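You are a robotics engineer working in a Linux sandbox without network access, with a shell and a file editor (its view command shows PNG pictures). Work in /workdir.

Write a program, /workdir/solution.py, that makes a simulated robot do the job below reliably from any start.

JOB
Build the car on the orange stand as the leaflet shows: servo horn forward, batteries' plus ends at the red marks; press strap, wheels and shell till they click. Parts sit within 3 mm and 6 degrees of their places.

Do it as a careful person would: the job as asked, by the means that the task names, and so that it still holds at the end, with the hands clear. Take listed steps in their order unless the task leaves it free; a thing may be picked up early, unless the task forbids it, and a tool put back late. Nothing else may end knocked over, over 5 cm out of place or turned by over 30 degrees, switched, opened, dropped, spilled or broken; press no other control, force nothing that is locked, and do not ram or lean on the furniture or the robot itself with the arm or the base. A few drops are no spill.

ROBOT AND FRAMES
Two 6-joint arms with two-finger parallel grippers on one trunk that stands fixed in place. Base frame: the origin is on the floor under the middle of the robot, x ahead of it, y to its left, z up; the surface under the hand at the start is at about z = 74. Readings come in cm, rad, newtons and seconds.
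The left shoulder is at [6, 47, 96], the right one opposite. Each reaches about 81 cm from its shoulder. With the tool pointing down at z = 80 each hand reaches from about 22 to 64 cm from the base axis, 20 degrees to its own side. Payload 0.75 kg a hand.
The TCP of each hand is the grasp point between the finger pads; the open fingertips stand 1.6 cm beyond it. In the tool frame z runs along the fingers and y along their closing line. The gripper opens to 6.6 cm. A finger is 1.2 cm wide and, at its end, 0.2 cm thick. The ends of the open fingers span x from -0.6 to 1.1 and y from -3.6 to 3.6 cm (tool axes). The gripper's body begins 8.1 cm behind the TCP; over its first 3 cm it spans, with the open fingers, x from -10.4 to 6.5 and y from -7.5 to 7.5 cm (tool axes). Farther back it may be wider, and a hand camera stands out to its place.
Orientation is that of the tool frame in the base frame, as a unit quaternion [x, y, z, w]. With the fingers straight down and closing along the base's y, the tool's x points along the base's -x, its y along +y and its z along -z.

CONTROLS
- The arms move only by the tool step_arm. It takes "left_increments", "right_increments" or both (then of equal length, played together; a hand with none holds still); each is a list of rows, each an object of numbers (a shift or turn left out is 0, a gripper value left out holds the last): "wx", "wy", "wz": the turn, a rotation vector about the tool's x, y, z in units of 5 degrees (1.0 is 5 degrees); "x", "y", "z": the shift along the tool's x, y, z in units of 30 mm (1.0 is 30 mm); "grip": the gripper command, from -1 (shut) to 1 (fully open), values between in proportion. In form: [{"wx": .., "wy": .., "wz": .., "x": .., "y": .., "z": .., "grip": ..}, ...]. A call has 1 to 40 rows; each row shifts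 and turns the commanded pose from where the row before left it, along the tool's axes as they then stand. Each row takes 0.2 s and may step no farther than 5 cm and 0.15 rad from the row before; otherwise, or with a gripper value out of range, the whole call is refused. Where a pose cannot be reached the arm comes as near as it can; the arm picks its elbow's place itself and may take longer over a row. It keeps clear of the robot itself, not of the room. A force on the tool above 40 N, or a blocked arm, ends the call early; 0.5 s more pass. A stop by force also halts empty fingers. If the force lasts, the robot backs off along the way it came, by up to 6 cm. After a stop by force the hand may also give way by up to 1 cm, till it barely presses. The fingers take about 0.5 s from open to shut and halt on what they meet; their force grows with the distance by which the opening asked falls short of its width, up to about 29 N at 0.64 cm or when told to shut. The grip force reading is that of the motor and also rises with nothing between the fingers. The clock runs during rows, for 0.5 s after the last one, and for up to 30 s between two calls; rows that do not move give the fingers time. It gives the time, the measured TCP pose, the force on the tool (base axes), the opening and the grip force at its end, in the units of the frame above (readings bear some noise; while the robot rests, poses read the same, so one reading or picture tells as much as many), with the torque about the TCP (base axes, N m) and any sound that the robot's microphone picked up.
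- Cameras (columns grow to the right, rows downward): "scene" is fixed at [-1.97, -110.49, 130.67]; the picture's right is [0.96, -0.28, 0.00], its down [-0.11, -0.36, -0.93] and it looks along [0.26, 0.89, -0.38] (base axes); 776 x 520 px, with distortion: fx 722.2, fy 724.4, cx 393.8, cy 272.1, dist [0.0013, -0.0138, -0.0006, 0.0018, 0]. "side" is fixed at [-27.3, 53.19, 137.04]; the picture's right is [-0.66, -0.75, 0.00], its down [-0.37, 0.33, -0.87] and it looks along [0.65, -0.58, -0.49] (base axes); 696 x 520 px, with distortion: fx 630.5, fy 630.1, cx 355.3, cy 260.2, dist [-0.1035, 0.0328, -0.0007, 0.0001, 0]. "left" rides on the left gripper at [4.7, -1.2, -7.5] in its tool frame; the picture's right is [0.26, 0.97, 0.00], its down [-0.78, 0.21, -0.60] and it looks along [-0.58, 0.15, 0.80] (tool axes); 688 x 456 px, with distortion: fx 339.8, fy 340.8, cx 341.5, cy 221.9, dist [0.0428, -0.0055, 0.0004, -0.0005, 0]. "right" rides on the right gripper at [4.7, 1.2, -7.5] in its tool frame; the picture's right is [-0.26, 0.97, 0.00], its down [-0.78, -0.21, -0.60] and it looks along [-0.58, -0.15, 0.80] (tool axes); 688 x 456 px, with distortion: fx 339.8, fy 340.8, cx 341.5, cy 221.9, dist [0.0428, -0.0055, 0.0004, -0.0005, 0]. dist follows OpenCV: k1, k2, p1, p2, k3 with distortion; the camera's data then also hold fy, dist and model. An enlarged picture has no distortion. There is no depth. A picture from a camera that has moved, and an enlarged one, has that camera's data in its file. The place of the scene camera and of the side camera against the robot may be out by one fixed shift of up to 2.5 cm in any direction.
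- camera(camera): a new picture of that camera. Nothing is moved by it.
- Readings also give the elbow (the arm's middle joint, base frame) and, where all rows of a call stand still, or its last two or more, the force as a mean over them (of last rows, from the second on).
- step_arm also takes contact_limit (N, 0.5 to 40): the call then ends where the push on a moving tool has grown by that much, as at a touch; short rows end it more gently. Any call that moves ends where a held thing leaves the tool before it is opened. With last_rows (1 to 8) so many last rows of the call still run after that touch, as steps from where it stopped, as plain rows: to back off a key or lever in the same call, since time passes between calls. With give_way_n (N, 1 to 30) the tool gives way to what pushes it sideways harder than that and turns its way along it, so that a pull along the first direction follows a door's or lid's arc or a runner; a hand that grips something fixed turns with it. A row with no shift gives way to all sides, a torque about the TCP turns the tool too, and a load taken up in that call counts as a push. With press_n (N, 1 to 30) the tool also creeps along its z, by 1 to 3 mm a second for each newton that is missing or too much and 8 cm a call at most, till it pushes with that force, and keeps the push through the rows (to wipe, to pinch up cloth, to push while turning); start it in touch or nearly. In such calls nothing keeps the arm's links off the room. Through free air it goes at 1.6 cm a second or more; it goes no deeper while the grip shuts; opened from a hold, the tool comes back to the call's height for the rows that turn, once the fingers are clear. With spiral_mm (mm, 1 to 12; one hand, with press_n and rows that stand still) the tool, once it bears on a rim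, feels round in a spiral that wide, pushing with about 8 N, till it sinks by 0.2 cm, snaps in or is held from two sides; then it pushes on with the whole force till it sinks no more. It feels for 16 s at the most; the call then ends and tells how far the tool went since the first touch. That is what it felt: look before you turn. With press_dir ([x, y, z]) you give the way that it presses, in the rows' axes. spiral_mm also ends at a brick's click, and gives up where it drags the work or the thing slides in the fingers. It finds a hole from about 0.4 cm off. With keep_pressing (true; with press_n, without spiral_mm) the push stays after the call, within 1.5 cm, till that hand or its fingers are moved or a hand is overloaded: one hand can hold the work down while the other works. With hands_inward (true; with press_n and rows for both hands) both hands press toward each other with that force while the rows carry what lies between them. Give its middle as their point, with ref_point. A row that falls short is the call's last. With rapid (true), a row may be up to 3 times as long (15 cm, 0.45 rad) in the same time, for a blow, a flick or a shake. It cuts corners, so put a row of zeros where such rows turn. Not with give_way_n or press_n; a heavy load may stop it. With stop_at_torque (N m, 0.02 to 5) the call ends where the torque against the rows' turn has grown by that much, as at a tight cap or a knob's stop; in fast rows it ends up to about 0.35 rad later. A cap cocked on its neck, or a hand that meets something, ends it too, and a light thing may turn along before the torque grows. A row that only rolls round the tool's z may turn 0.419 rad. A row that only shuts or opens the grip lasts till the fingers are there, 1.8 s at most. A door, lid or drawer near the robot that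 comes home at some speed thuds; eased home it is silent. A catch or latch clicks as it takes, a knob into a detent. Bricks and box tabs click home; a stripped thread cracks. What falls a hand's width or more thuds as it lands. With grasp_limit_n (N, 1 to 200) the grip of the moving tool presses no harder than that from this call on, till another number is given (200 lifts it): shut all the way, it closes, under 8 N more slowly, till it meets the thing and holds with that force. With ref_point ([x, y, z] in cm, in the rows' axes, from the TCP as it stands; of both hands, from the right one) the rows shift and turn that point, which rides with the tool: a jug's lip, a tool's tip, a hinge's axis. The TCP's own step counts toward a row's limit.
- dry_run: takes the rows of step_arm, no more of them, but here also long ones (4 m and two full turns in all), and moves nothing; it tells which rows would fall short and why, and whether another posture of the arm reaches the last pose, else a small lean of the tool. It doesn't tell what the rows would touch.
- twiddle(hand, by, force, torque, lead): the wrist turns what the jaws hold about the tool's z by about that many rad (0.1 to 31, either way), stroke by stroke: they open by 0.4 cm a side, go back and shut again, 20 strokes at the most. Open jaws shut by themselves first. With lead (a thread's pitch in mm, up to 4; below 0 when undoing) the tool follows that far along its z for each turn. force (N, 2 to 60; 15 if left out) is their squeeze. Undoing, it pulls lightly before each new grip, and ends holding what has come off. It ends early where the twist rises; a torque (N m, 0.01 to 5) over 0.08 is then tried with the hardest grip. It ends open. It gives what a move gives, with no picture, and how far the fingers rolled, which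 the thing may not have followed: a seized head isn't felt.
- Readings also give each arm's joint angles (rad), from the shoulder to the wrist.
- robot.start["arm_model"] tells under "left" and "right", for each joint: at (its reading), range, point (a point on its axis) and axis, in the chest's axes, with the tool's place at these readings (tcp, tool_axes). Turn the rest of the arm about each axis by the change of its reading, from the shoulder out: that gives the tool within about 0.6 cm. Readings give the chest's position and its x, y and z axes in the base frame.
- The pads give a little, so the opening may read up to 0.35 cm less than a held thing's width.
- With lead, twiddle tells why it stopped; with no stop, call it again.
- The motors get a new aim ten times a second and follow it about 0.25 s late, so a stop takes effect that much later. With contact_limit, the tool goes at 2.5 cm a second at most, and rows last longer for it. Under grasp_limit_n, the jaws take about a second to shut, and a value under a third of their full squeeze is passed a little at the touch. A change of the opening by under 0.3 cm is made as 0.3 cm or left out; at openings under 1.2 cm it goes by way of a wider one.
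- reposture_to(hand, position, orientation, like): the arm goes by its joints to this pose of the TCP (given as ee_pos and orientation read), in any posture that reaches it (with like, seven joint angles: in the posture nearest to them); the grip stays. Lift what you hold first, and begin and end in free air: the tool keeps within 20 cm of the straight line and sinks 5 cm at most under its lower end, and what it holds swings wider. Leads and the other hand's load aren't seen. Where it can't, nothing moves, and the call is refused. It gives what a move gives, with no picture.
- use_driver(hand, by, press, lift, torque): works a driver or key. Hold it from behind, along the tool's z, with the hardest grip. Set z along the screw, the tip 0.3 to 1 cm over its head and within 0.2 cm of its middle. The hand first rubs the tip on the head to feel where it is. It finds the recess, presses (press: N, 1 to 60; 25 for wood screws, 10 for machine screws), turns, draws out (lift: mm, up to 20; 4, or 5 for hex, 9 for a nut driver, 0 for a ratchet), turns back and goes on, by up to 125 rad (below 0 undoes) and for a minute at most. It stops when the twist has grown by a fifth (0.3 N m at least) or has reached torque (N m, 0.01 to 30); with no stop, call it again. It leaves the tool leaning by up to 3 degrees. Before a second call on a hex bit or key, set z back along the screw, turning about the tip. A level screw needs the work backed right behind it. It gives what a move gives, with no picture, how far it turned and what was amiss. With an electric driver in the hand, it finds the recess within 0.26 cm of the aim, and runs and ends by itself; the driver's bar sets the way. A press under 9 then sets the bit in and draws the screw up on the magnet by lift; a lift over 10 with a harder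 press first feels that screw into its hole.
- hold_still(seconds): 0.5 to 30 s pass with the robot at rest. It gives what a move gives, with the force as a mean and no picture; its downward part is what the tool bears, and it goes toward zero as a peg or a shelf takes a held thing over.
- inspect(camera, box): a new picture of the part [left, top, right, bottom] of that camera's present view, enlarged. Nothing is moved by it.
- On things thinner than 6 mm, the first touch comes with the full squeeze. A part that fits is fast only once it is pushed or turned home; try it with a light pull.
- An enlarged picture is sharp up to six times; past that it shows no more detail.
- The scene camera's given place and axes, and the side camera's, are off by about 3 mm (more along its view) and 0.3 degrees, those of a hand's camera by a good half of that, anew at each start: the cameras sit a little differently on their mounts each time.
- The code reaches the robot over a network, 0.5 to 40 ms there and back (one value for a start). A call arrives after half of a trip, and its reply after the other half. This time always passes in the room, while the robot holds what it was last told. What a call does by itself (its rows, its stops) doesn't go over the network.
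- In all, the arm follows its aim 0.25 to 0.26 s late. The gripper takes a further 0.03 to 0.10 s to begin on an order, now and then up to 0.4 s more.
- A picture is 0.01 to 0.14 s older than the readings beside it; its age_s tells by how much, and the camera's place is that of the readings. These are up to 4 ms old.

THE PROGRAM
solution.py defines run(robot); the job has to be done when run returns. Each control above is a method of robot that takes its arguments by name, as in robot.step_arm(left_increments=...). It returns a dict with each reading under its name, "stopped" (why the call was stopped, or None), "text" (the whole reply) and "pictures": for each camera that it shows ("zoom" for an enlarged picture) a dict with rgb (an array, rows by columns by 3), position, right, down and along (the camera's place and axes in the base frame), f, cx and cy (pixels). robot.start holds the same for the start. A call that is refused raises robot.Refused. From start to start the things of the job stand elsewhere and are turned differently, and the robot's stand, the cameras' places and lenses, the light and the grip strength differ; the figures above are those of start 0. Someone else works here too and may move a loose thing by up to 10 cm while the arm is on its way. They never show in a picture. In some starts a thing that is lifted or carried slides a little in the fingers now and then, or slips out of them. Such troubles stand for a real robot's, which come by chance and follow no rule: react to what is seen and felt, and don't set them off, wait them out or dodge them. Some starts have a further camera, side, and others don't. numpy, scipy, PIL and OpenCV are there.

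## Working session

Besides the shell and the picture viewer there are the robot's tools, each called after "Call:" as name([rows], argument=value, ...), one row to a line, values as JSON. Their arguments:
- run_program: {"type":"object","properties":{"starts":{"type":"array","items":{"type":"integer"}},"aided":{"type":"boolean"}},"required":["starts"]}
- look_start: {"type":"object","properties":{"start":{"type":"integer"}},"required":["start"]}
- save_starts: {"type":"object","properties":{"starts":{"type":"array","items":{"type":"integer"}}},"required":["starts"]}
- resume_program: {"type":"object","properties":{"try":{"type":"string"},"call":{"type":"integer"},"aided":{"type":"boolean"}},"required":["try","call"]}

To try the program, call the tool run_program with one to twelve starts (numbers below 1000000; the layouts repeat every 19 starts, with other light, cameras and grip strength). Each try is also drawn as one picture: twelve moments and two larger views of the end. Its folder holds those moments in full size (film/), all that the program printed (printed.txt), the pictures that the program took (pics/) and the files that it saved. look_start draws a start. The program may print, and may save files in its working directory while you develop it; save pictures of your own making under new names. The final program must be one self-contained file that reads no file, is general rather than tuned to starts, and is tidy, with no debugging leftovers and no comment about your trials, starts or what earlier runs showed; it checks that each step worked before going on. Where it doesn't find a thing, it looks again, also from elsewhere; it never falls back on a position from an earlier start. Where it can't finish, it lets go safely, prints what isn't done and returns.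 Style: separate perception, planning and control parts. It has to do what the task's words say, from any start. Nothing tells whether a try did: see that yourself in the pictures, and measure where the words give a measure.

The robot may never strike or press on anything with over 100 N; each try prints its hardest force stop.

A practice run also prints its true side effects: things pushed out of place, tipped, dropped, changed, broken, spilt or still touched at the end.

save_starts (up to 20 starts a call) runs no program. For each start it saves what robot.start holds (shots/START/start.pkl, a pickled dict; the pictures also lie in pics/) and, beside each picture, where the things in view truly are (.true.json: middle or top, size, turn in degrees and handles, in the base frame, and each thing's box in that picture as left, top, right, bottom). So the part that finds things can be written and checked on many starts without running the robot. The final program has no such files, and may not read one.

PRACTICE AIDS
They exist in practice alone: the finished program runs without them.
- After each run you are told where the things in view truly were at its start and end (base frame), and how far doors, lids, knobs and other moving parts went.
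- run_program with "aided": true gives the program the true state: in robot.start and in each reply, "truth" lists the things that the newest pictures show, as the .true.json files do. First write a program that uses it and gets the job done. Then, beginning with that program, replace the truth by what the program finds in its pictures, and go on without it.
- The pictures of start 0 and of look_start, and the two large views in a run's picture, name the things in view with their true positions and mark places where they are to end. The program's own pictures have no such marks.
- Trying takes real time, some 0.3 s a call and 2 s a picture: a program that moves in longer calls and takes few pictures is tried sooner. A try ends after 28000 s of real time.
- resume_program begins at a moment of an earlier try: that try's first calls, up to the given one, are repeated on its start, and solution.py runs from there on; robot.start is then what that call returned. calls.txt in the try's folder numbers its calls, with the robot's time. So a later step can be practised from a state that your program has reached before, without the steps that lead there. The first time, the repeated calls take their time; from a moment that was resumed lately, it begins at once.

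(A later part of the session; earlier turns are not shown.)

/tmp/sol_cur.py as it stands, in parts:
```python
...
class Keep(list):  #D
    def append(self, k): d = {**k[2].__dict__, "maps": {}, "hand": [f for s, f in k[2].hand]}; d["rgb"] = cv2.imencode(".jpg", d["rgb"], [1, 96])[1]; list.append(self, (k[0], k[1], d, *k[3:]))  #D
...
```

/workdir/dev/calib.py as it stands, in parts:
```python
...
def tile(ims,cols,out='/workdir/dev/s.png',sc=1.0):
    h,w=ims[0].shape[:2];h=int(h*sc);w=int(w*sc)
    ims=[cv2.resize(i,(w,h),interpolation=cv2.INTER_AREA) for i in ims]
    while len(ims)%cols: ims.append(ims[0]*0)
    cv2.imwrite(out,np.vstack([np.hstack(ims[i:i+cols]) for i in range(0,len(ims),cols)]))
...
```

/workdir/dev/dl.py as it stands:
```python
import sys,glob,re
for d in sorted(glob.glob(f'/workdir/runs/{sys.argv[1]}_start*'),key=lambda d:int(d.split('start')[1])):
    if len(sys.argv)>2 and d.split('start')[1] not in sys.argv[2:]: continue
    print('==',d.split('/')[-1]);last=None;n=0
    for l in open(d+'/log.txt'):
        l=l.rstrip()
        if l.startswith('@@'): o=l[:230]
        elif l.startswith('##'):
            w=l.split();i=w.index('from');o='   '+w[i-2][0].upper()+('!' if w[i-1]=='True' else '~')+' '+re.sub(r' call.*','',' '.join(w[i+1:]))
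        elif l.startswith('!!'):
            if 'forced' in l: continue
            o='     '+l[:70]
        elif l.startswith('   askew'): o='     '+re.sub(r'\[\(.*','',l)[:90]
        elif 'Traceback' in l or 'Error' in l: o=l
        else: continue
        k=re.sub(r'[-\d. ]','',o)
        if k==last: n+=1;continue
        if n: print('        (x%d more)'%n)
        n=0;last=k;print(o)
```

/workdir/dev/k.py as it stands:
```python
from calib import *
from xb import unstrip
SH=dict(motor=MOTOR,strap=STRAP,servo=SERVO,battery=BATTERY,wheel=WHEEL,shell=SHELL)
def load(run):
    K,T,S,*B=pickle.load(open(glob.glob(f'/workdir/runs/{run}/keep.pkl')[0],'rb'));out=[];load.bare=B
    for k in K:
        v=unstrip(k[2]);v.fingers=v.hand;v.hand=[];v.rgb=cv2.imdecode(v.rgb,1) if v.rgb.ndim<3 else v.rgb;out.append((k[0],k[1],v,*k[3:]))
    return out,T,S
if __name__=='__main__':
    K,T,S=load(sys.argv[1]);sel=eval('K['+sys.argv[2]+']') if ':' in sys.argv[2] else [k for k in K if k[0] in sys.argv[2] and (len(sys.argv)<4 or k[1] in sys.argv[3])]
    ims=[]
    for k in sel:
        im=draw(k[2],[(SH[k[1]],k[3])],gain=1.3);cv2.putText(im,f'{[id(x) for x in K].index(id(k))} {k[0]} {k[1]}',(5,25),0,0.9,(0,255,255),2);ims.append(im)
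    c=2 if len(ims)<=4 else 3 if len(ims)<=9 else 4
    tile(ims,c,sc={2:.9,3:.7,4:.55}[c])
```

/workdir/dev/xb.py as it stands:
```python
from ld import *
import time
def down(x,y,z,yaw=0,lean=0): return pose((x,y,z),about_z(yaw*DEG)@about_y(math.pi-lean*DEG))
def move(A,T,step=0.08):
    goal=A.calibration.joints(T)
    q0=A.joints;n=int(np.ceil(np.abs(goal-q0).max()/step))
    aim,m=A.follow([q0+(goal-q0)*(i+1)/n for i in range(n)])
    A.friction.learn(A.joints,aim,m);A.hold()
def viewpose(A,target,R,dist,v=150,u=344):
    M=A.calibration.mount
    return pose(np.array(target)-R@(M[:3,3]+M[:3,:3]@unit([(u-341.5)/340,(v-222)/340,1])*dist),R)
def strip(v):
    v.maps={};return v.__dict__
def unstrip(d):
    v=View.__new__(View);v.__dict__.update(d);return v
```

View /workdir/dev/s.png

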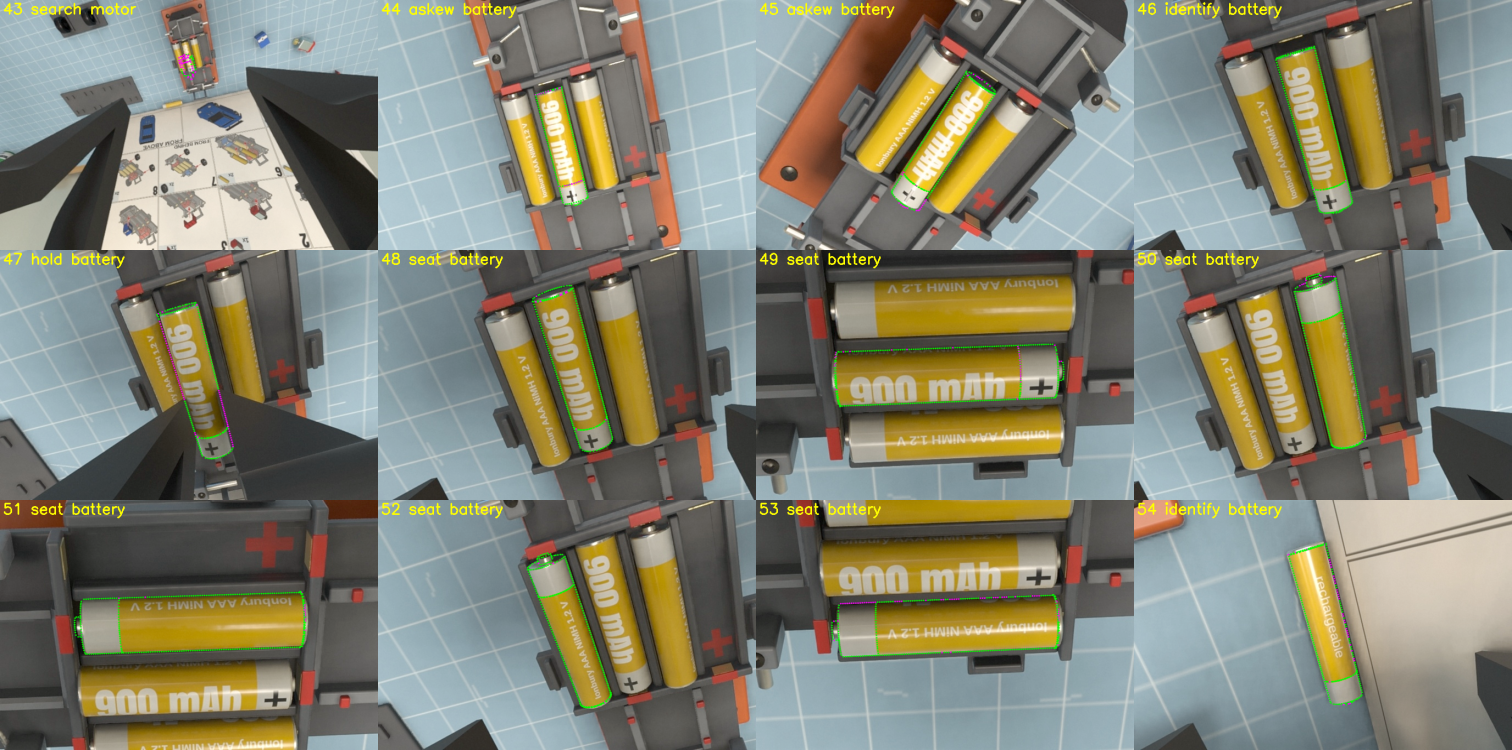

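```bash
cd /workdir; python dev/dl.py 035 8 6 4 | cut -c1-220
```

```text
== 035_start4
@@ cfg 4 {'only': ['shell'], 'times': 4, 'limit': 4, 'modes': ('late', 'late', 'hover')}
   L~ [48.85 26.96 74. ] to [38. 3. 74.] cost 4.47
   R! [38. 3. 74.] to [41.22 -4.99 79.24] cost 2.34
@@ drop body shell late tool [0.77 1.24 6.09] [(-8.5, 10.2, 1.8, 168, -64.0)] t 95
        askew shell None 
        (x3 more)
        askew shell [37.49  5.32 78.17] yaw -156 up -1.00  0.00 0.69 0.48 
        askew flat [34.15  1.48 74.  ] yaw -120 up 1.00  0.12 0.64 0.16 True
        askew shell None 
        (x1 more)
        askew shell [34.55  2.41 82.61] yaw -154 up -0.51  0.71 0.47 0.81 
     !! Setback no shell can be reached call 80
        askew shell None 
        askew shell [36.55  4.56 79.38] yaw -150 up -0.92  0.70 0.44 1.00 
     !! Setback no shell can be reached call 84
        askew shell None 
        (x1 more)
        askew shell [37.06  5.02 78.27] yaw -154 up -0.99  0.81 0.40 1.00 
     !! Setback no shell can be reached call 91
        askew shell None 
        askew shell [37.19  5.26 78.09] yaw -157 up -1.00  0.60 0.47 1.00 
        askew flat [35.9  -0.23 74.  ] yaw -87 up 1.00  0.24 0.31 0.73 False
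     !! Setback no shell can be reached call 95
        askew shell None 
        askew shell [37.    5.18 78.16] yaw -153 up -0.99  0.75 0.48 1.00 
        askew flat [36.44  0.9  74.  ] yaw -45 up 1.00  0.16 0.12 0.85 False
     !! Setback no shell can be reached call 99
        askew shell None 
        askew shell [37.03  5.1  78.17] yaw -153 up -0.99  0.79 0.45 1.00 
        askew flat [37.63  5.2  74.  ] yaw 25 up 1.00  0.18 0.28 1.00 False
     !! Setback no shell can be reached call 103
        askew shell None 
        askew shell [36.85  5.24 78.4 ] yaw -155 up -1.00  0.69 0.48 1.00 
     !! Setback no shell can be reached call 107
        askew shell None 
        askew shell [34.43  4.69 81.55] yaw -158 up -0.76  0.00 0.24 0.95 
        (x1 more)
     !! Setback no shell can be reached call 114
        askew shell None 
        askew shell [36.96  5.17 78.22] yaw -153 up -0.99  0.78 0.46 1.00 
        askew flat [38.03  4.42 74.  ] yaw 32 up 1.00  0.19 0.11 1.00 False
     !! Setback no shell can be reached call 118
        askew shell None 
        askew shell [35.28  4.24 81.52] yaw -148 up -0.75  0.66 0.37 0.94 
     !! Setback no shell can be reached call 122
        askew shell None 
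        (x1 more)
        askew shell [36.91  5.18 78.32] yaw -154 up -0.99  0.80 0.39 0.99 
     !! Setback no shell can be reached call 129
        askew shell None 
        (x1 more)
        askew shell [37.39  5.63 78.87] yaw -154 up -1.00  0.68 0.36 0.95 
     !! Setback no shell can be reached call 136
== 035_start6
@@ cfg 6 {'only': ['motor', 'strap', 'servo']}
   R! [ 29.33 -10.98 74.77] to [ 42.42 -17.01 80.21] cost 0.26
@@ drop motor late tool [ 3.18 -0.01  3.18] [(3.7, -0.1, 6.2, 7, 175.0)] t 63
        askew motor [ 42.5  -17.03  80.14] yaw -5 up 0.99  0.85 0.74 0.99 
   R! [ 42.5 -17.03 80.14] to [ 42.42 -17.01 80.21] cost 0.11
        (x1 more)
@@ drop motor strap hover tool [3.12 0.06 2.26] [(3.1, 0.0, 6.5, 0, -90.0)] t 113
   R! [ 36.65 -14.03 75.16] to [ 42.31 -17. 80.41] cost 10.41
     !! Lost the strap is not where it was call 72
        askew strap [ 42.37 -17.    80.37] yaw 0 up 1.00  0.88 0.88 0.39 
   R! [ 42.37 -17. 80.37] to [ 42.31 -17. 80.41] cost 0.10
        (x1 more)
@@ drop steering servo late tool [-4.7  -0.01  3.45] [(7.8, 14.2, 0.8, 90, -45.0)] t 203
   L~ [46.95 -2.66 74.79] to [27. -6.5 75.07] cost 11.52
     !! Setback the servo has moved call 159
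   L~ [46.97 -2.74 74.79] to [27.5 7.5 75.05] cost 15.88
     !! Setback the servo has moved call 166
   R~ [46.78 -2.75 74.99] to [34. -9. 75.22] cost 13.96
     !! Setback the servo has moved call 170
   L~ [46.94 -2.67 74.79] to [32. 8.5 75.05] cost 15.94
     !! Setback the servo has moved call 173
   L~ [46.97 -2.74 74.78] to [27.5 7.5 75.05] cost 15.90
     !! Setback the servo has moved call 180
   L~ [46.9 -2.6 74.79] to [32. 8.5 75.05] cost 15.92
     !! Setback the servo has moved call 183
   L~ [46.96 -2.74 74.79] to [27.5 7.5 75.05] cost 15.89
     !! Setback the servo has moved call 190
@@ SKIP steering servo [(7.8, 14.2, 0.8, 90, -45.0)]
== 035_start8
@@ cfg 8 {'only': ['wheel']}
   R! [ 33.97 -23.65 75.63] to [ 38.61 -12. 80.06] cost 0.56
@@ drop front left wheel hover tool [-4.57 -4.14  0.39] [(-4.6, -4.6, 1.3, 90, 0.0), (-9.2, -19.3, 1.6, 90, 0.0), (-9.2, 19.3, 1.6, 90, 180.0), (-9.2, 14.7, 1.6, 90, 180.0)] t 65
   R! [ 38.59 -13.64 75.24] to [ 38.6 -12. 80.03] cost 1.04
     !! Setback the wheel has moved call 30
   R! [ 38.9 -13.68 75.24] to [ 38.6 -12. 80.03] cost 0.95
     !! Setback the wheel has moved call 32
   R! [ 38.58 -13.71 75.24] to [ 38.6 -12. 80.03] cost 1.03
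     !! Setback the wheel has moved call 34
   R! [ 38.78 -13.7 75.24] to [ 38.6 -12. 80.03] cost 0.95
     !! Setback the wheel has moved call 36
   R! [ 38.58 -13.71 75.24] to [ 38.6 -12. 80.03] cost 1.03
     !! Setback the wheel has moved call 38
   R! [ 38.89 -13.69 75.24] to [ 38.6 -12. 80.03] cost 1.15
     !! Setback the wheel has moved call 40
   R! [ 38.58 -13.7 75.24] to [ 38.6 -12. 80.03] cost 1.03
     !! Setback the wheel has moved call 42
@@ SKIP front left wheel [(-4.6, -4.6, 1.3, 90, 0.0), (-9.2, -19.3, 1.6, 90, 0.0), (-9.2, 19.3, 1.6, 90, 180.0), (-9.2, 14.7, 1.6, 90, 180.0)]
   R! [ 33.97 -28.25 75.63] to [ 48.02 -11.97 80.04] cost 0.14
@@ drop rear left wheel late tool [ 4.83 -4.27  1.86] [(-4.6, -4.6, 1.3, 90, 0.0), (4.2, -7.3, 0.5, 180, 4.0), (-9.2, 19.3, 1.6, 90, 180.0), (-9.2, 14.7, 1.6, 90, 180.0)] t 134
   R! [33.98 5.69 75.63] to [ 48.02 -11.97 80.04] cost 1.00
        (x1 more)
@@ drop front right wheel hover tool [-4.54  4.05  0.62] [(-4.6, -4.6, 1.3, 90, 0.0), (4.2, -7.3, 0.5, 180, 4.0), (-4.6, 4.5, 1.3, 90, -180.0), (4.8, -3.0, 6.0, 90, 0.0)] t 192
   R! [38.65 -4.51 75.24] to [38.56 -5.97 80.03] cost 0.66
   R~ [ 47.44 -16.27 74.49] to [ 39.5 -23.5 75.26] cost 16.07
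   R! [ 39.5 -23.5 75.24] to [47.99 -5.94 80.04] cost 0.91
@@ drop rear right wheel late tool [4.87 3.99 1.5 ] [(-4.6, -4.6, 1.3, 90, 0.0), (-4.5, 14.2, 1.3, 90, 142.0), (-4.6, 3.0, 6.0, 90, -180.0), (4.8, -3.0, 6.0, 90, 0.0)] t 310
   L~ [38.7 5.3 75.24] to [30.5 1. 75.24] cost 3.54
   R! [30.5 1. 75.24] to [47.99 -5.94 80.04] cost 1.44
```

```bash
cd /workdir; grep -n "askew\|@@\|##\|see \|!!" runs/035_start8/log.txt | cut -c1-200 | tail -60; echo; grep -n "askew\|@@\|##\|see \|!!" runs/035_start6/log.txt | cut -c1-200 | tail -32
```

```text
13:   see motor [36.3  21.99 75.  ] yaw 61 up 0.00  0.23 -0.40 0.52
15:   see servo [29.2  -8.19 74.85] yaw -101 up 1.00  0.89 0.67 1.00
16:   see motor [ 40.46 -18.03  74.77] yaw -9 up 1.00  0.66 0.64 1.00
17:   see battery [ 48.1  -23.6   74.92] yaw 0 up 1.00  0.84 0.58 1.00
18:   see battery [ 47.28 -27.84  74.92] yaw -179 up 1.00  0.91 0.65 0.67
20:   see shell [46.23 26.82 74.  ] yaw -59 up 1.00  0.94 0.63 0.91
22:   see battery [ 48.06 -36.17  74.92] yaw 0 up 1.00  0.88 0.65 1.00
23:   see battery [ 48.06 -31.99  74.92] yaw 0 up 1.00  0.90 0.67 1.00
24:## front left wheel right True from [ 33.97 -23.65  75.63] to [ 38.61 -12.    80.06] cost 0.56 call 13
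25:   see wheel [ 33.98 -23.7   75.61] yaw -179 up 1.00  0.97 0.99 1.00
35:@@ drop front left wheel hover tool [-4.57 -4.14  0.39] [(-4.6, -4.6, 1.3, 90, 0.0), (-9.2, -19.3, 1.6, 90, 0.0), (-9.2, 19.3, 1.6, 90, 180.0), (-9.2, 14.7, 1.6, 90, 180.0)] t 65
37:!! Interrupted forced drop call 27
39:   see wheel [ 38.59 -13.64  75.24] yaw 0 up 1.00  0.98 0.87 1.00
40:## front left wheel right True from [ 38.59 -13.64  75.24] to [ 38.6  -12.    80.03] cost 1.04 call 29
41:   see wheel [ 38.9  -13.68  75.24] yaw -171 up 1.00  0.66 0.81 0.92
43:!! Setback the wheel has moved call 30
44:## front left wheel right True from [ 38.9  -13.68  75.24] to [ 38.6  -12.    80.03] cost 0.95 call 31
45:   see wheel [ 38.58 -13.71  75.24] yaw 0 up 1.00  0.91 0.80 0.88
47:!! Setback the wheel has moved call 32
48:## front left wheel right True from [ 38.58 -13.71  75.24] to [ 38.6  -12.    80.03] cost 1.03 call 33
49:   see wheel [ 38.78 -13.7   75.24] yaw -173 up 1.00  0.76 0.76 0.89
51:!! Setback the wheel has moved call 34
52:## front left wheel right True from [ 38.78 -13.7   75.24] to [ 38.6  -12.    80.03] cost 0.95 call 35
53:   see wheel [ 38.58 -13.71  75.24] yaw -179 up 1.00  0.87 0.82 0.88
55:!! Setback the wheel has moved call 36
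56:## front left wheel right True from [ 38.58 -13.71  75.24] to [ 38.6  -12.    80.03] cost 1.03 call 37
57:   see wheel [ 38.89 -13.69  75.24] yaw 10 up 1.00  0.65 0.80 0.91
59:!! Setback the wheel has moved call 38
60:## front left wheel right True from [ 38.89 -13.69  75.24] to [ 38.6  -12.    80.03] cost 1.15 call 39
61:   see wheel [ 38.58 -13.7   75.24] yaw -179 up 1.00  0.95 0.84 0.89
63:!! Setback the wheel has moved call 40
64:## front left wheel right True from [ 38.58 -13.7   75.24] to [ 38.6  -12.    80.03] cost 1.03 call 41
65:   see wheel [ 38.78 -13.69  75.24] yaw 5 up 1.00  0.76 0.75 0.88
67:!! Setback the wheel has moved call 42
68:@@ SKIP front left wheel [(-4.6, -4.6, 1.3, 90, 0.0), (-9.2, -19.3, 1.6, 90, 0.0), (-9.2, 19.3, 1.6, 90, 180.0), (-9.2, 14.7, 1.6, 90, 180.0)]
69:## rear left wheel right True from [ 33.97 -28.25  75.63] to [ 48.02 -11.97  80.04] cost 0.14 call 43
70:   see wheel [ 34.   -28.31  75.61] yaw -179 up 1.00  0.97 0.99 1.00
76:@@ drop rear left wheel late tool [ 4.83 -4.27  1.86] [(-4.6, -4.6, 1.3, 90, 0.0), (4.2, -7.3, 0.5, 180, 4.0), (-9.2, 19.3, 1.6, 90, 180.0), (-9.2, 14.7, 1.6, 90, 180.0)] t 134
77:!! Interrupted forced drop call 55
79:   see wheel [ 47.44 -16.27  74.49] yaw -83 up 0.00  0.87 0.93 1.00
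81:## rear left wheel right True from [33.98  5.69 75.63] to [ 48.02 -11.97  80.04] cost 1.00 call 57
82:   see wheel [33.96  5.73 75.63] yaw 0 up 1.00  0.91 1.00 1.00
97:## front right wheel right True from [33.98 10.29 75.63] to [38.56 -5.99 80.03] cost 3.29 call 83
98:   see wheel [33.99 10.33 75.63] yaw 0 up 1.00  0.85 0.97 1.00
108:@@ drop front right wheel hover tool [-4.54  4.05  0.62] [(-4.6, -4.6, 1.3, 90, 0.0), (4.2, -7.3, 0.5, 180, 4.0), (-4.6, 4.5, 1.3, 90, -180.0), (4.8, -3.0, 6.0, 90, 0.0)] t 192
110:!! Interrupted forced drop call 97
112:   see wheel [38.65 -4.51 75.24] yaw 0 up 1.00  0.97 0.91 1.00
113:## front right wheel right True from [38.65 -4.51 75.24] to [38.56 -5.97 80.03] cost 0.66 call 99
114:   see wheel [38.59 -4.48 75.24] yaw -179 up 1.00  0.94 0.76 1.00
128:## rear right wheel right False from [ 47.44 -16.27  74.49] to [ 39.5  -23.5   75.26] cost 16.07 call 123
129:   see wheel [ 47.36 -16.35  74.49] yaw 118 up -0.01  0.88 0.93 1.00
139:## rear right wheel right True from [ 39.5  -23.5   75.24] to [47.99 -5.94 80.04] cost 0.91 call 142
140:   see wheel [ 39.26 -23.75  75.24] yaw -30 up 1.00  0.86 0.91 1.00
146:@@ drop rear right wheel late tool [4.87 3.99 1.5 ] [(-4.6, -4.6, 1.3, 90, 0.0), (-4.5, 14.2, 1.3, 90, 142.0), (-4.6, 3.0, 6.0, 90, -180.0), (4.8, -3.0, 6.0, 90, 0.0)] t 310
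147:!! Interrupted forced drop call 153
150:   see wheel [38.7   5.3  75.24] yaw -37 up 1.00  1.00 0.91 1.00
152:## rear right wheel left False from [38.7   5.3  75.24] to [30.5   1.   75.24] cost 3.54 call 156
153:   see wheel [38.65  5.29 75.24] yaw -37 up 1.00  1.00 0.96 1.00
163:## rear right wheel right True from [30.5   1.   75.24] to [47.99 -5.94 80.04] cost 1.44 call 175
164:   see wheel [30.76  1.24 75.24] yaw -150 up 1.00  0.89 0.97 1.00

74:## motor strap right True from [ 42.37 -17.    80.37] to [ 42.31 -17.    80.41] cost 0.10 call 75
75:   see strap [ 42.36 -17.    80.41] yaw 0 up 1.00  0.89 0.94 0.34
111:## steering servo right True from [37.33 -6.62 74.85] to [ 34.54 -17.    80.11] cost 0.14 call 134
112:   see servo [37.33 -6.67 74.85] yaw 117 up 1.00  0.86 0.79 1.00
122:@@ drop steering servo late tool [-4.7  -0.01  3.45] [(7.8, 14.2, 0.8, 90, -45.0)] t 203
123:!! Interrupted forced drop call 154
126:   see servo [46.95 -2.66 74.79] yaw -132 up 0.00  0.93 0.67 0.68
127:## steering servo left False from [46.95 -2.66 74.79] to [27.   -6.5  75.07] cost 11.52 call 157
128:   see servo [46.97 -2.74 74.79] yaw 47 up -0.00  0.80 0.76 1.00
129:!! Setback the servo has moved call 159
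130:## steering servo left False from [46.97 -2.74 74.79] to [27.5   7.5  75.05] cost 15.88 call 160
131:   see servo [46.9  -2.71 74.78] yaw 47 up -0.00  0.99 -0.18 1.00
132:   see servo [46.78 -2.75 74.99] yaw 64 up -0.00  0.75 0.59 1.00
133:!! Setback the servo has moved call 166
134:## steering servo right False from [46.78 -2.75 74.99] to [34.   -9.   75.22] cost 13.96 call 167
135:   see servo [46.94 -2.67 74.79] yaw -133 up 0.00  0.70 0.62 1.00
136:!! Setback the servo has moved call 170
137:## steering servo left False from [46.94 -2.67 74.79] to [32.    8.5  75.05] cost 15.94 call 171
138:   see servo [46.97 -2.74 74.78] yaw 47 up 0.00  0.79 0.66 1.00
139:!! Setback the servo has moved call 173
140:## steering servo left False from [46.97 -2.74 74.78] to [27.5   7.5  75.05] cost 15.90 call 174
141:   see servo [46.89 -2.71 74.78] yaw 47 up -0.00  0.99 -0.18 1.00
142:   see servo [46.9  -2.6  74.79] yaw -133 up 0.00  0.77 0.55 1.00
143:!! Setback the servo has moved call 180
144:## steering servo left False from [46.9  -2.6  74.79] to [32.    8.5  75.05] cost 15.92 call 181
145:   see servo [46.96 -2.74 74.79] yaw 47 up 0.00  0.81 0.67 1.00
146:!! Setback the servo has moved call 183
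147:## steering servo left False from [46.96 -2.74 74.79] to [27.5   7.5  75.05] cost 15.89 call 184
148:   see servo [46.89 -2.71 74.78] yaw 47 up -0.00  0.98 -0.18 1.00
149:   see servo [46.9  -2.67 74.79] yaw -133 up 0.00  0.78 0.55 1.00
150:!! Setback the servo has moved call 190
151:@@ SKIP steering servo [(7.8, 14.2, 0.8, 90, -45.0)]
```

```bash
cd /workdir/dev; cat > /tmp/a.py <<'E'
from k import *
import sys
K,T,S=load(sys.argv[1])
print([ (i,k[0][:3],k[1][:3]) for i,k in enumerate(K) if k[1] in sys.argv[2:]])
E
export PYTHONPATH=/workdir/dev:$PYTHONPATH; timeout 100 python /tmp/a.py 035_start8 wheel; timeout 100 python /tmp/a.py 035_start6 servo;  timeout 100 python /tmp/a.py 035_start4 shell
```

```text
[(13, 'ide', 'whe'), (14, 'hol', 'whe'), (16, 'ide', 'whe'), (17, 'ide', 'whe'), (18, 'ide', 'whe'), (19, 'ide', 'whe'), (20, 'ide', 'whe'), (21, 'ide', 'whe'), (22, 'ide', 'whe'), (23, 'ide', 'whe'), (24, 'ide', 'whe'), (26, 'ide', 'whe'), (27, 'ide', 'whe'), (28, 'hol', 'whe'), (29, 'ide', 'whe'), (30, 'hol', 'whe'), (32, 'ide', 'whe'), (33, 'ide', 'whe'), (34, 'hol', 'whe'), (35, 'ide', 'whe'), (36, 'hol', 'whe'), (37, 'ide', 'whe'), (40, 'ide', 'whe'), (41, 'ide', 'whe'), (42, 'hol', 'whe'), (43, 'ide', 'whe'), (44, 'hol', 'whe')]
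[(3, 'ide', 'ser'), (34, 'ide', 'ser'), (37, 'ide', 'ser'), (38, 'ide', 'ser'), (39, 'ide', 'ser'), (40, 'ide', 'ser'), (41, 'ide', 'ser'), (42, 'ide', 'ser'), (43, 'ide', 'ser'), (44, 'ide', 'ser'), (45, 'ide', 'ser'), (46, 'ide', 'ser'), (47, 'ide', 'ser')]
[(8, 'ide', 'she'), (15, 'ide', 'she'), (16, 'hol', 'she'), (17, 'ide', 'she'), (19, 'ide', 'she'), (20, 'ask', 'she'), (21, 'ask', 'she'), (23, 'ide', 'she'), (24, 'ask', 'she'), (25, 'ask', 'she'), (27, 'ide', 'she'), (28, 'ask', 'she'), (29, 'ask', 'she'), (31, 'ide', 'she'), (32, 'ask', 'she'), (33, 'ask', 'she'), (37, 'ask', 'she'), (38, 'ask', 'she'), (40, 'ide', 'she'), (41, 'ask', 'she'), (42, 'ask', 'she'), (44, 'ide', 'she'), (45, 'ask', 'she'), (46, 'ask', 'she'), (48, 'ide', 'she'), (49, 'ask', 'she'), (50, 'ask', 'she'), (52, 'ide', 'she'), (53, 'ask', 'she'), (54, 'ask', 'she'), (56, 'ide', 'she'), (57, 'ask', 'she'), (58, 'ask', 'she'), (60, 'ide', 'she'), (61, 'ask', 'she'), (62, 'ask', 'she'), (64, 'ide', 'she'), (65, 'ask', 'she'), (66, 'ask', 'she'), (69, 'ide', 'she'), (70, 'ask', 'she'), (71, 'ask', 'she'), (73, 'ide', 'she'), (74, 'ask', 'she'), (75, 'ask', 'she'), (77, 'ide', 'she'), (78, 'ask', 'she'), (79, 'ask', 'she'), (81, 'ide', 'she'), (82, 'ask', 'she'), (83, 'ask', 'she'), (85, 'ide', 'she'), (86, 'ask', 'she'), (87, 'ask', 'she'), (89, 'ide', 'she'), (90, 'ask', 'she'), (91, 'ask', 'she'), (93, 'ide', 'she'), (94, 'ask', 'she'), (95, 'ask', 'she'), (97, 'ide', 'she'), (98, 'ask', 'she'), (99, 'ask', 'she'), (101, 'ide', 'she'), (102, 'ask', 'she'), (103, 'ask', 'she'), (105, 'ide', 'she'), (106, 'ask', 'she'), (107, 'ask', 'she'), (109, 'ide', 'she'), (110, 'ask', 'she'), (111, 'ask', 'she'), (114, 'ide', 'she'), (115, 'ask', 'she'), (116, 'ask', 'she'), (118, 'ide', 'she'), (119, 'ask',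 'she'), (120, 'ask', 'she'), (122, 'ide', 'she'), (123, 'ask', 'she'), (124, 'ask', 'she'), (126, 'ide', 'she'), (127, 'ask', 'she'), (128, 'ask', 'she'), (130, 'ide', 'she'), (131, 'ask', 'she'), (132, 'ask', 'she'), (134, 'ide', 'she'), (135, 'ask', 'she'), (136, 'ask', 'she'), (138, 'ide', 'she'), (139, 'ask', 'she'), (140, 'ask', 'she'), (143, 'ide', 'she'), (144, 'ask', 'she'), (145, 'ask', 'she'), (147, 'ide', 'she'), (148, 'ask', 'she'), (149, 'ask', 'she'), (151, 'ide', 'she'), (152, 'ask', 'she'), (153, 'ask', 'she'), (156, 'ide', 'she'), (157, 'ask', 'she'), (158, 'ask', 'she')]
```

```bash
cd /workdir/dev; timeout 100 python k.py 035_start6 "37:48"; cp s.png s2.png; timeout 100 python k.py 035_start8 "16:20"
```

```text
(no output)
```

View /workdir/dev/s2.png

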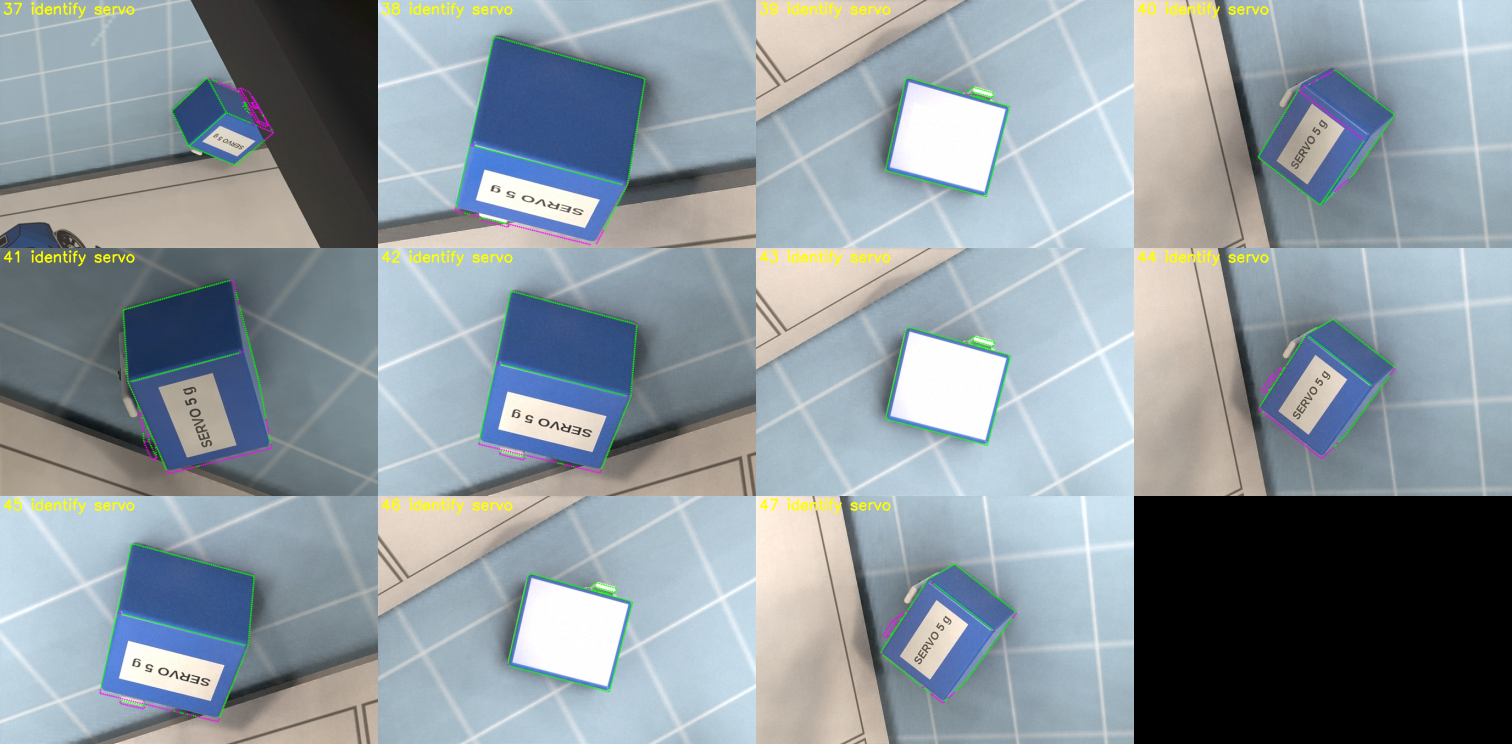

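View /workdir/dev/s.png

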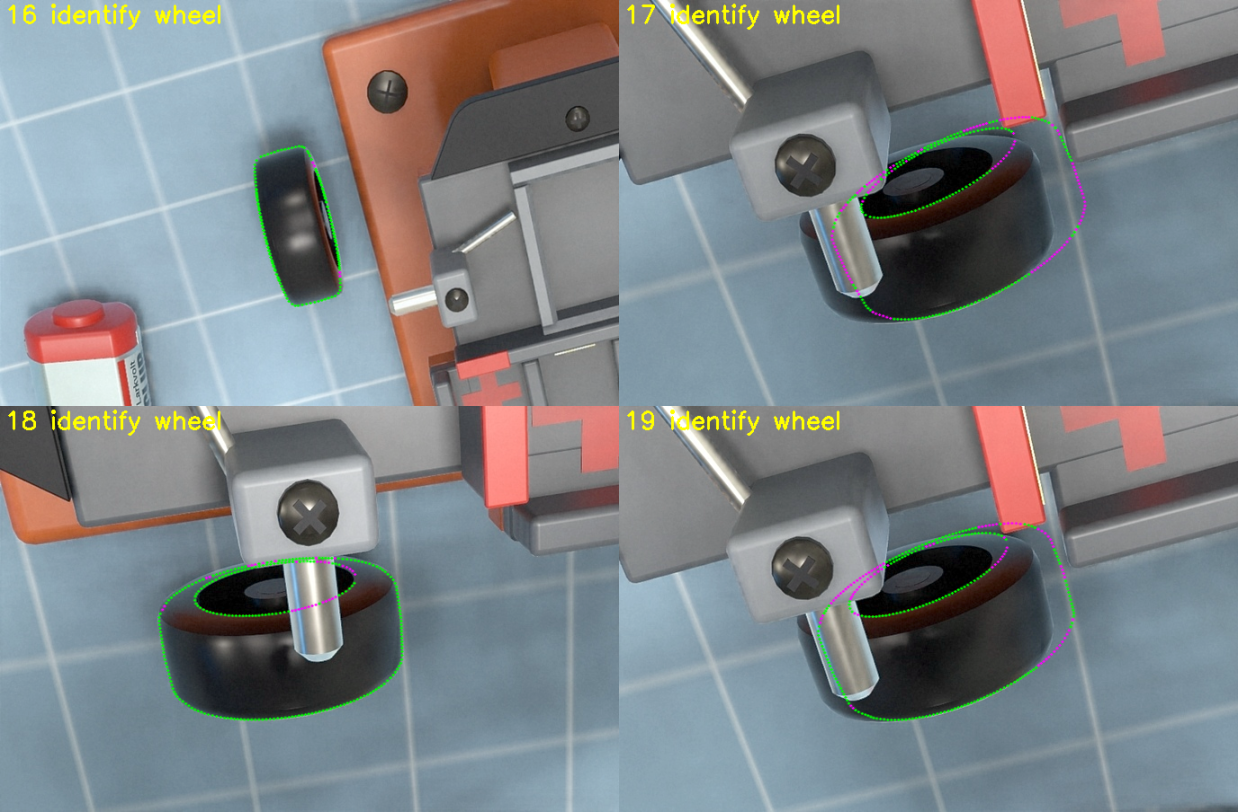

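```bash
cd /workdir/dev; timeout 100 python k.py 035_start4 "68:80"; ls ../runs/035_start4 ../runs/035_start4/film
```

```text
../runs/035_start4:
calls.txt
film
film.png
keep.pkl
log.txt
pics
printed.txt
solution.py

../runs/035_start4/film:
00_0s.png
01_25s.png
02_63s.png
03_91s.png
04_144s.png
05_182s.png
06_258s.png
07_324s.png
08_462s.png
09_588s.png
10_772s.png
11_815s.png
```

View /workdir/dev/s.png

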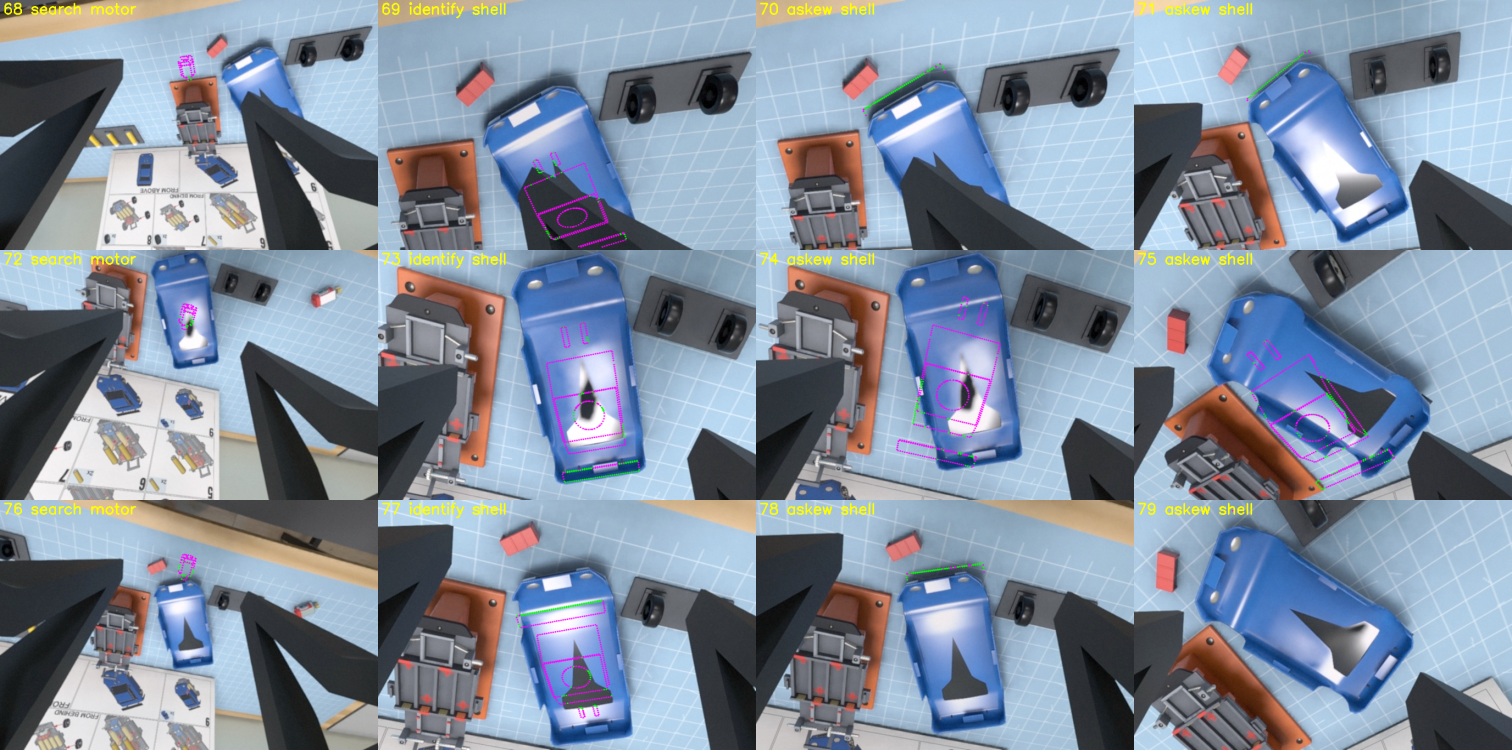

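```bash
cd /workdir; for d in runs/0{17,18,19,20,21,22,23,24,25,26,27,28,29,30,31,32,33}_start*; do if [ -f $d/log.txt ]; then n=$(grep -c "@@" $d/log.txt); if [ $n = 0 ]; then echo "$d: $(grep -B30 -i "left the\|slipp" $d/log.txt | grep '^##\|^!!' | tail -2 | cut -c1-130 | tr '\n' '|')"; fi; fi; done; cat runs/032_start129/printed.txt | tail -20
```

```text
runs/023_start1: 
runs/023_start17: 
runs/023_start4: 
runs/024_start17: 
runs/025_start1: 
runs/025_start17: 
runs/025_start4: !! Setback the battery has left the hand call 343|
runs/026_start1: 
runs/026_start4: 
runs/026_start9: 
runs/027_start100: 
runs/027_start102: 
runs/027_start96: 
runs/027_start97: 
runs/028_start102: ## body shell left True from [52.73 33.98 74.  ] to [39.18  0.99 79.22] cost 0.71 call 409|!! Interrupted stopped in row 23 (left hand): the held thing left the tool; the commanded pose is now the measured one call 421|
runs/028_start103: 
runs/028_start105: 
runs/028_start106: ## body shell left False from [36.54 15.8  74.  ] to [35. -1. 74.] cost 2.78 call 535|!! Interrupted stopped in row 14 (left hand): the held thing left the tool; the commanded pose is now the measured one call 548|
runs/030_start114: ## front right wheel left True from [27.98  9.67 75.63] to [32.59 -1.99 80.02] cost 2.16 call 330|!! Interrupted stopped in row 9 (left hand): the held thing left the tool; the commanded pose is now the measured one call 341|
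runs/030_start116: 
runs/030_start117: 
runs/030_start120: 
runs/032_start126: 
runs/032_start127: 
runs/032_start128: 
runs/032_start129: ## rear right wheel right True from [29.98 10.3  75.63] to [43.99 -5.96 80.06] cost 1.66 call 362|!! Interrupted stopped in row 6 (right hand): the held thing left the tool; the commanded pose is now the measured one call 383|
Stopped: rear right wheel: the wheel is not where it was
Not done: rear right wheel, body shell
time 554 sim 1104.3 moves 25 setbacks 14 MB 222
```

```bash
cd /workdir/dev; cat > /tmp/a.py <<'E'
from k import *
K,T,S=load('035_start4')
ids=[79,83,87,95,99,103,111,120,128]
ims=[]
for i in ids:
    im=K[i][2].rgb[:,:,::-1].copy();cv2.putText(im,str(i),(5,25),0,0.9,(0,255,255),2);ims.append(im)
tile(ims,3,sc=0.9)
E
timeout 100 python /tmp/a.py; ls ../runs/028_start102/film; ls ../start0/pics
```

```text
00_0s.png
01_55s.png
02_107s.png
03_173s.png
04_278s.png
05_452s.png
06_626s.png
07_864s.png
08_1075s.png
09_1331s.png
10_1563s.png
11_1838s.png
000_left.json
000_left.png
000_right.json
000_right.png
000_scene.json
000_scene.png
000_side.json
000_side.pngTraceback (most recent call last):
  File "/tmp/a.py", line 1, in <module>
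    from k import *
ModuleNotFoundError: No module named 'k'
```

View /workdir/dev/s.png

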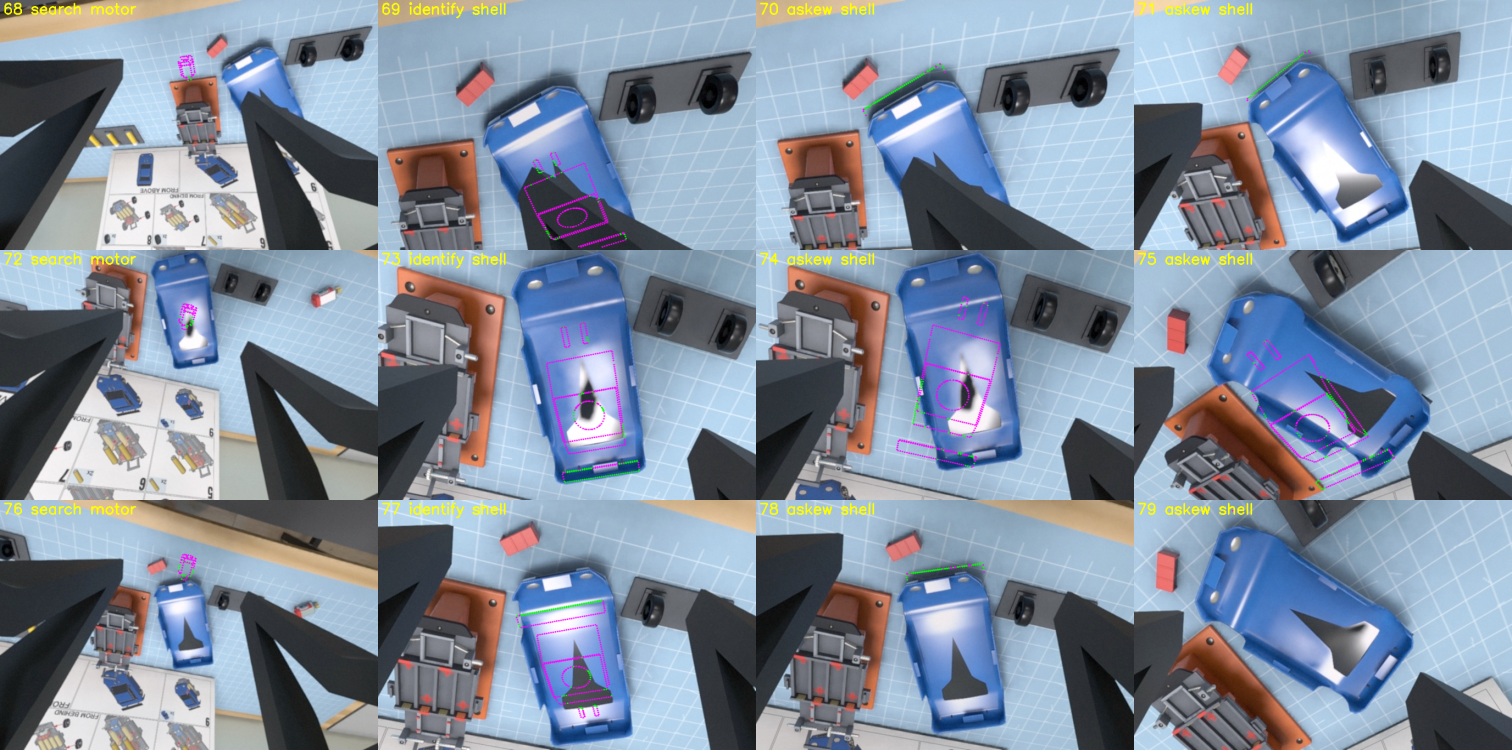

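```bash
cd /workdir/dev; cat > r <<'E'
#!/bin/bash
cd /workdir/dev; PYTHONPATH=/workdir/dev:$PYTHONPATH timeout ${T:-300} python "$@"
E
chmod +x r; ./r /tmp/a.py
```

```text
(no output)
```

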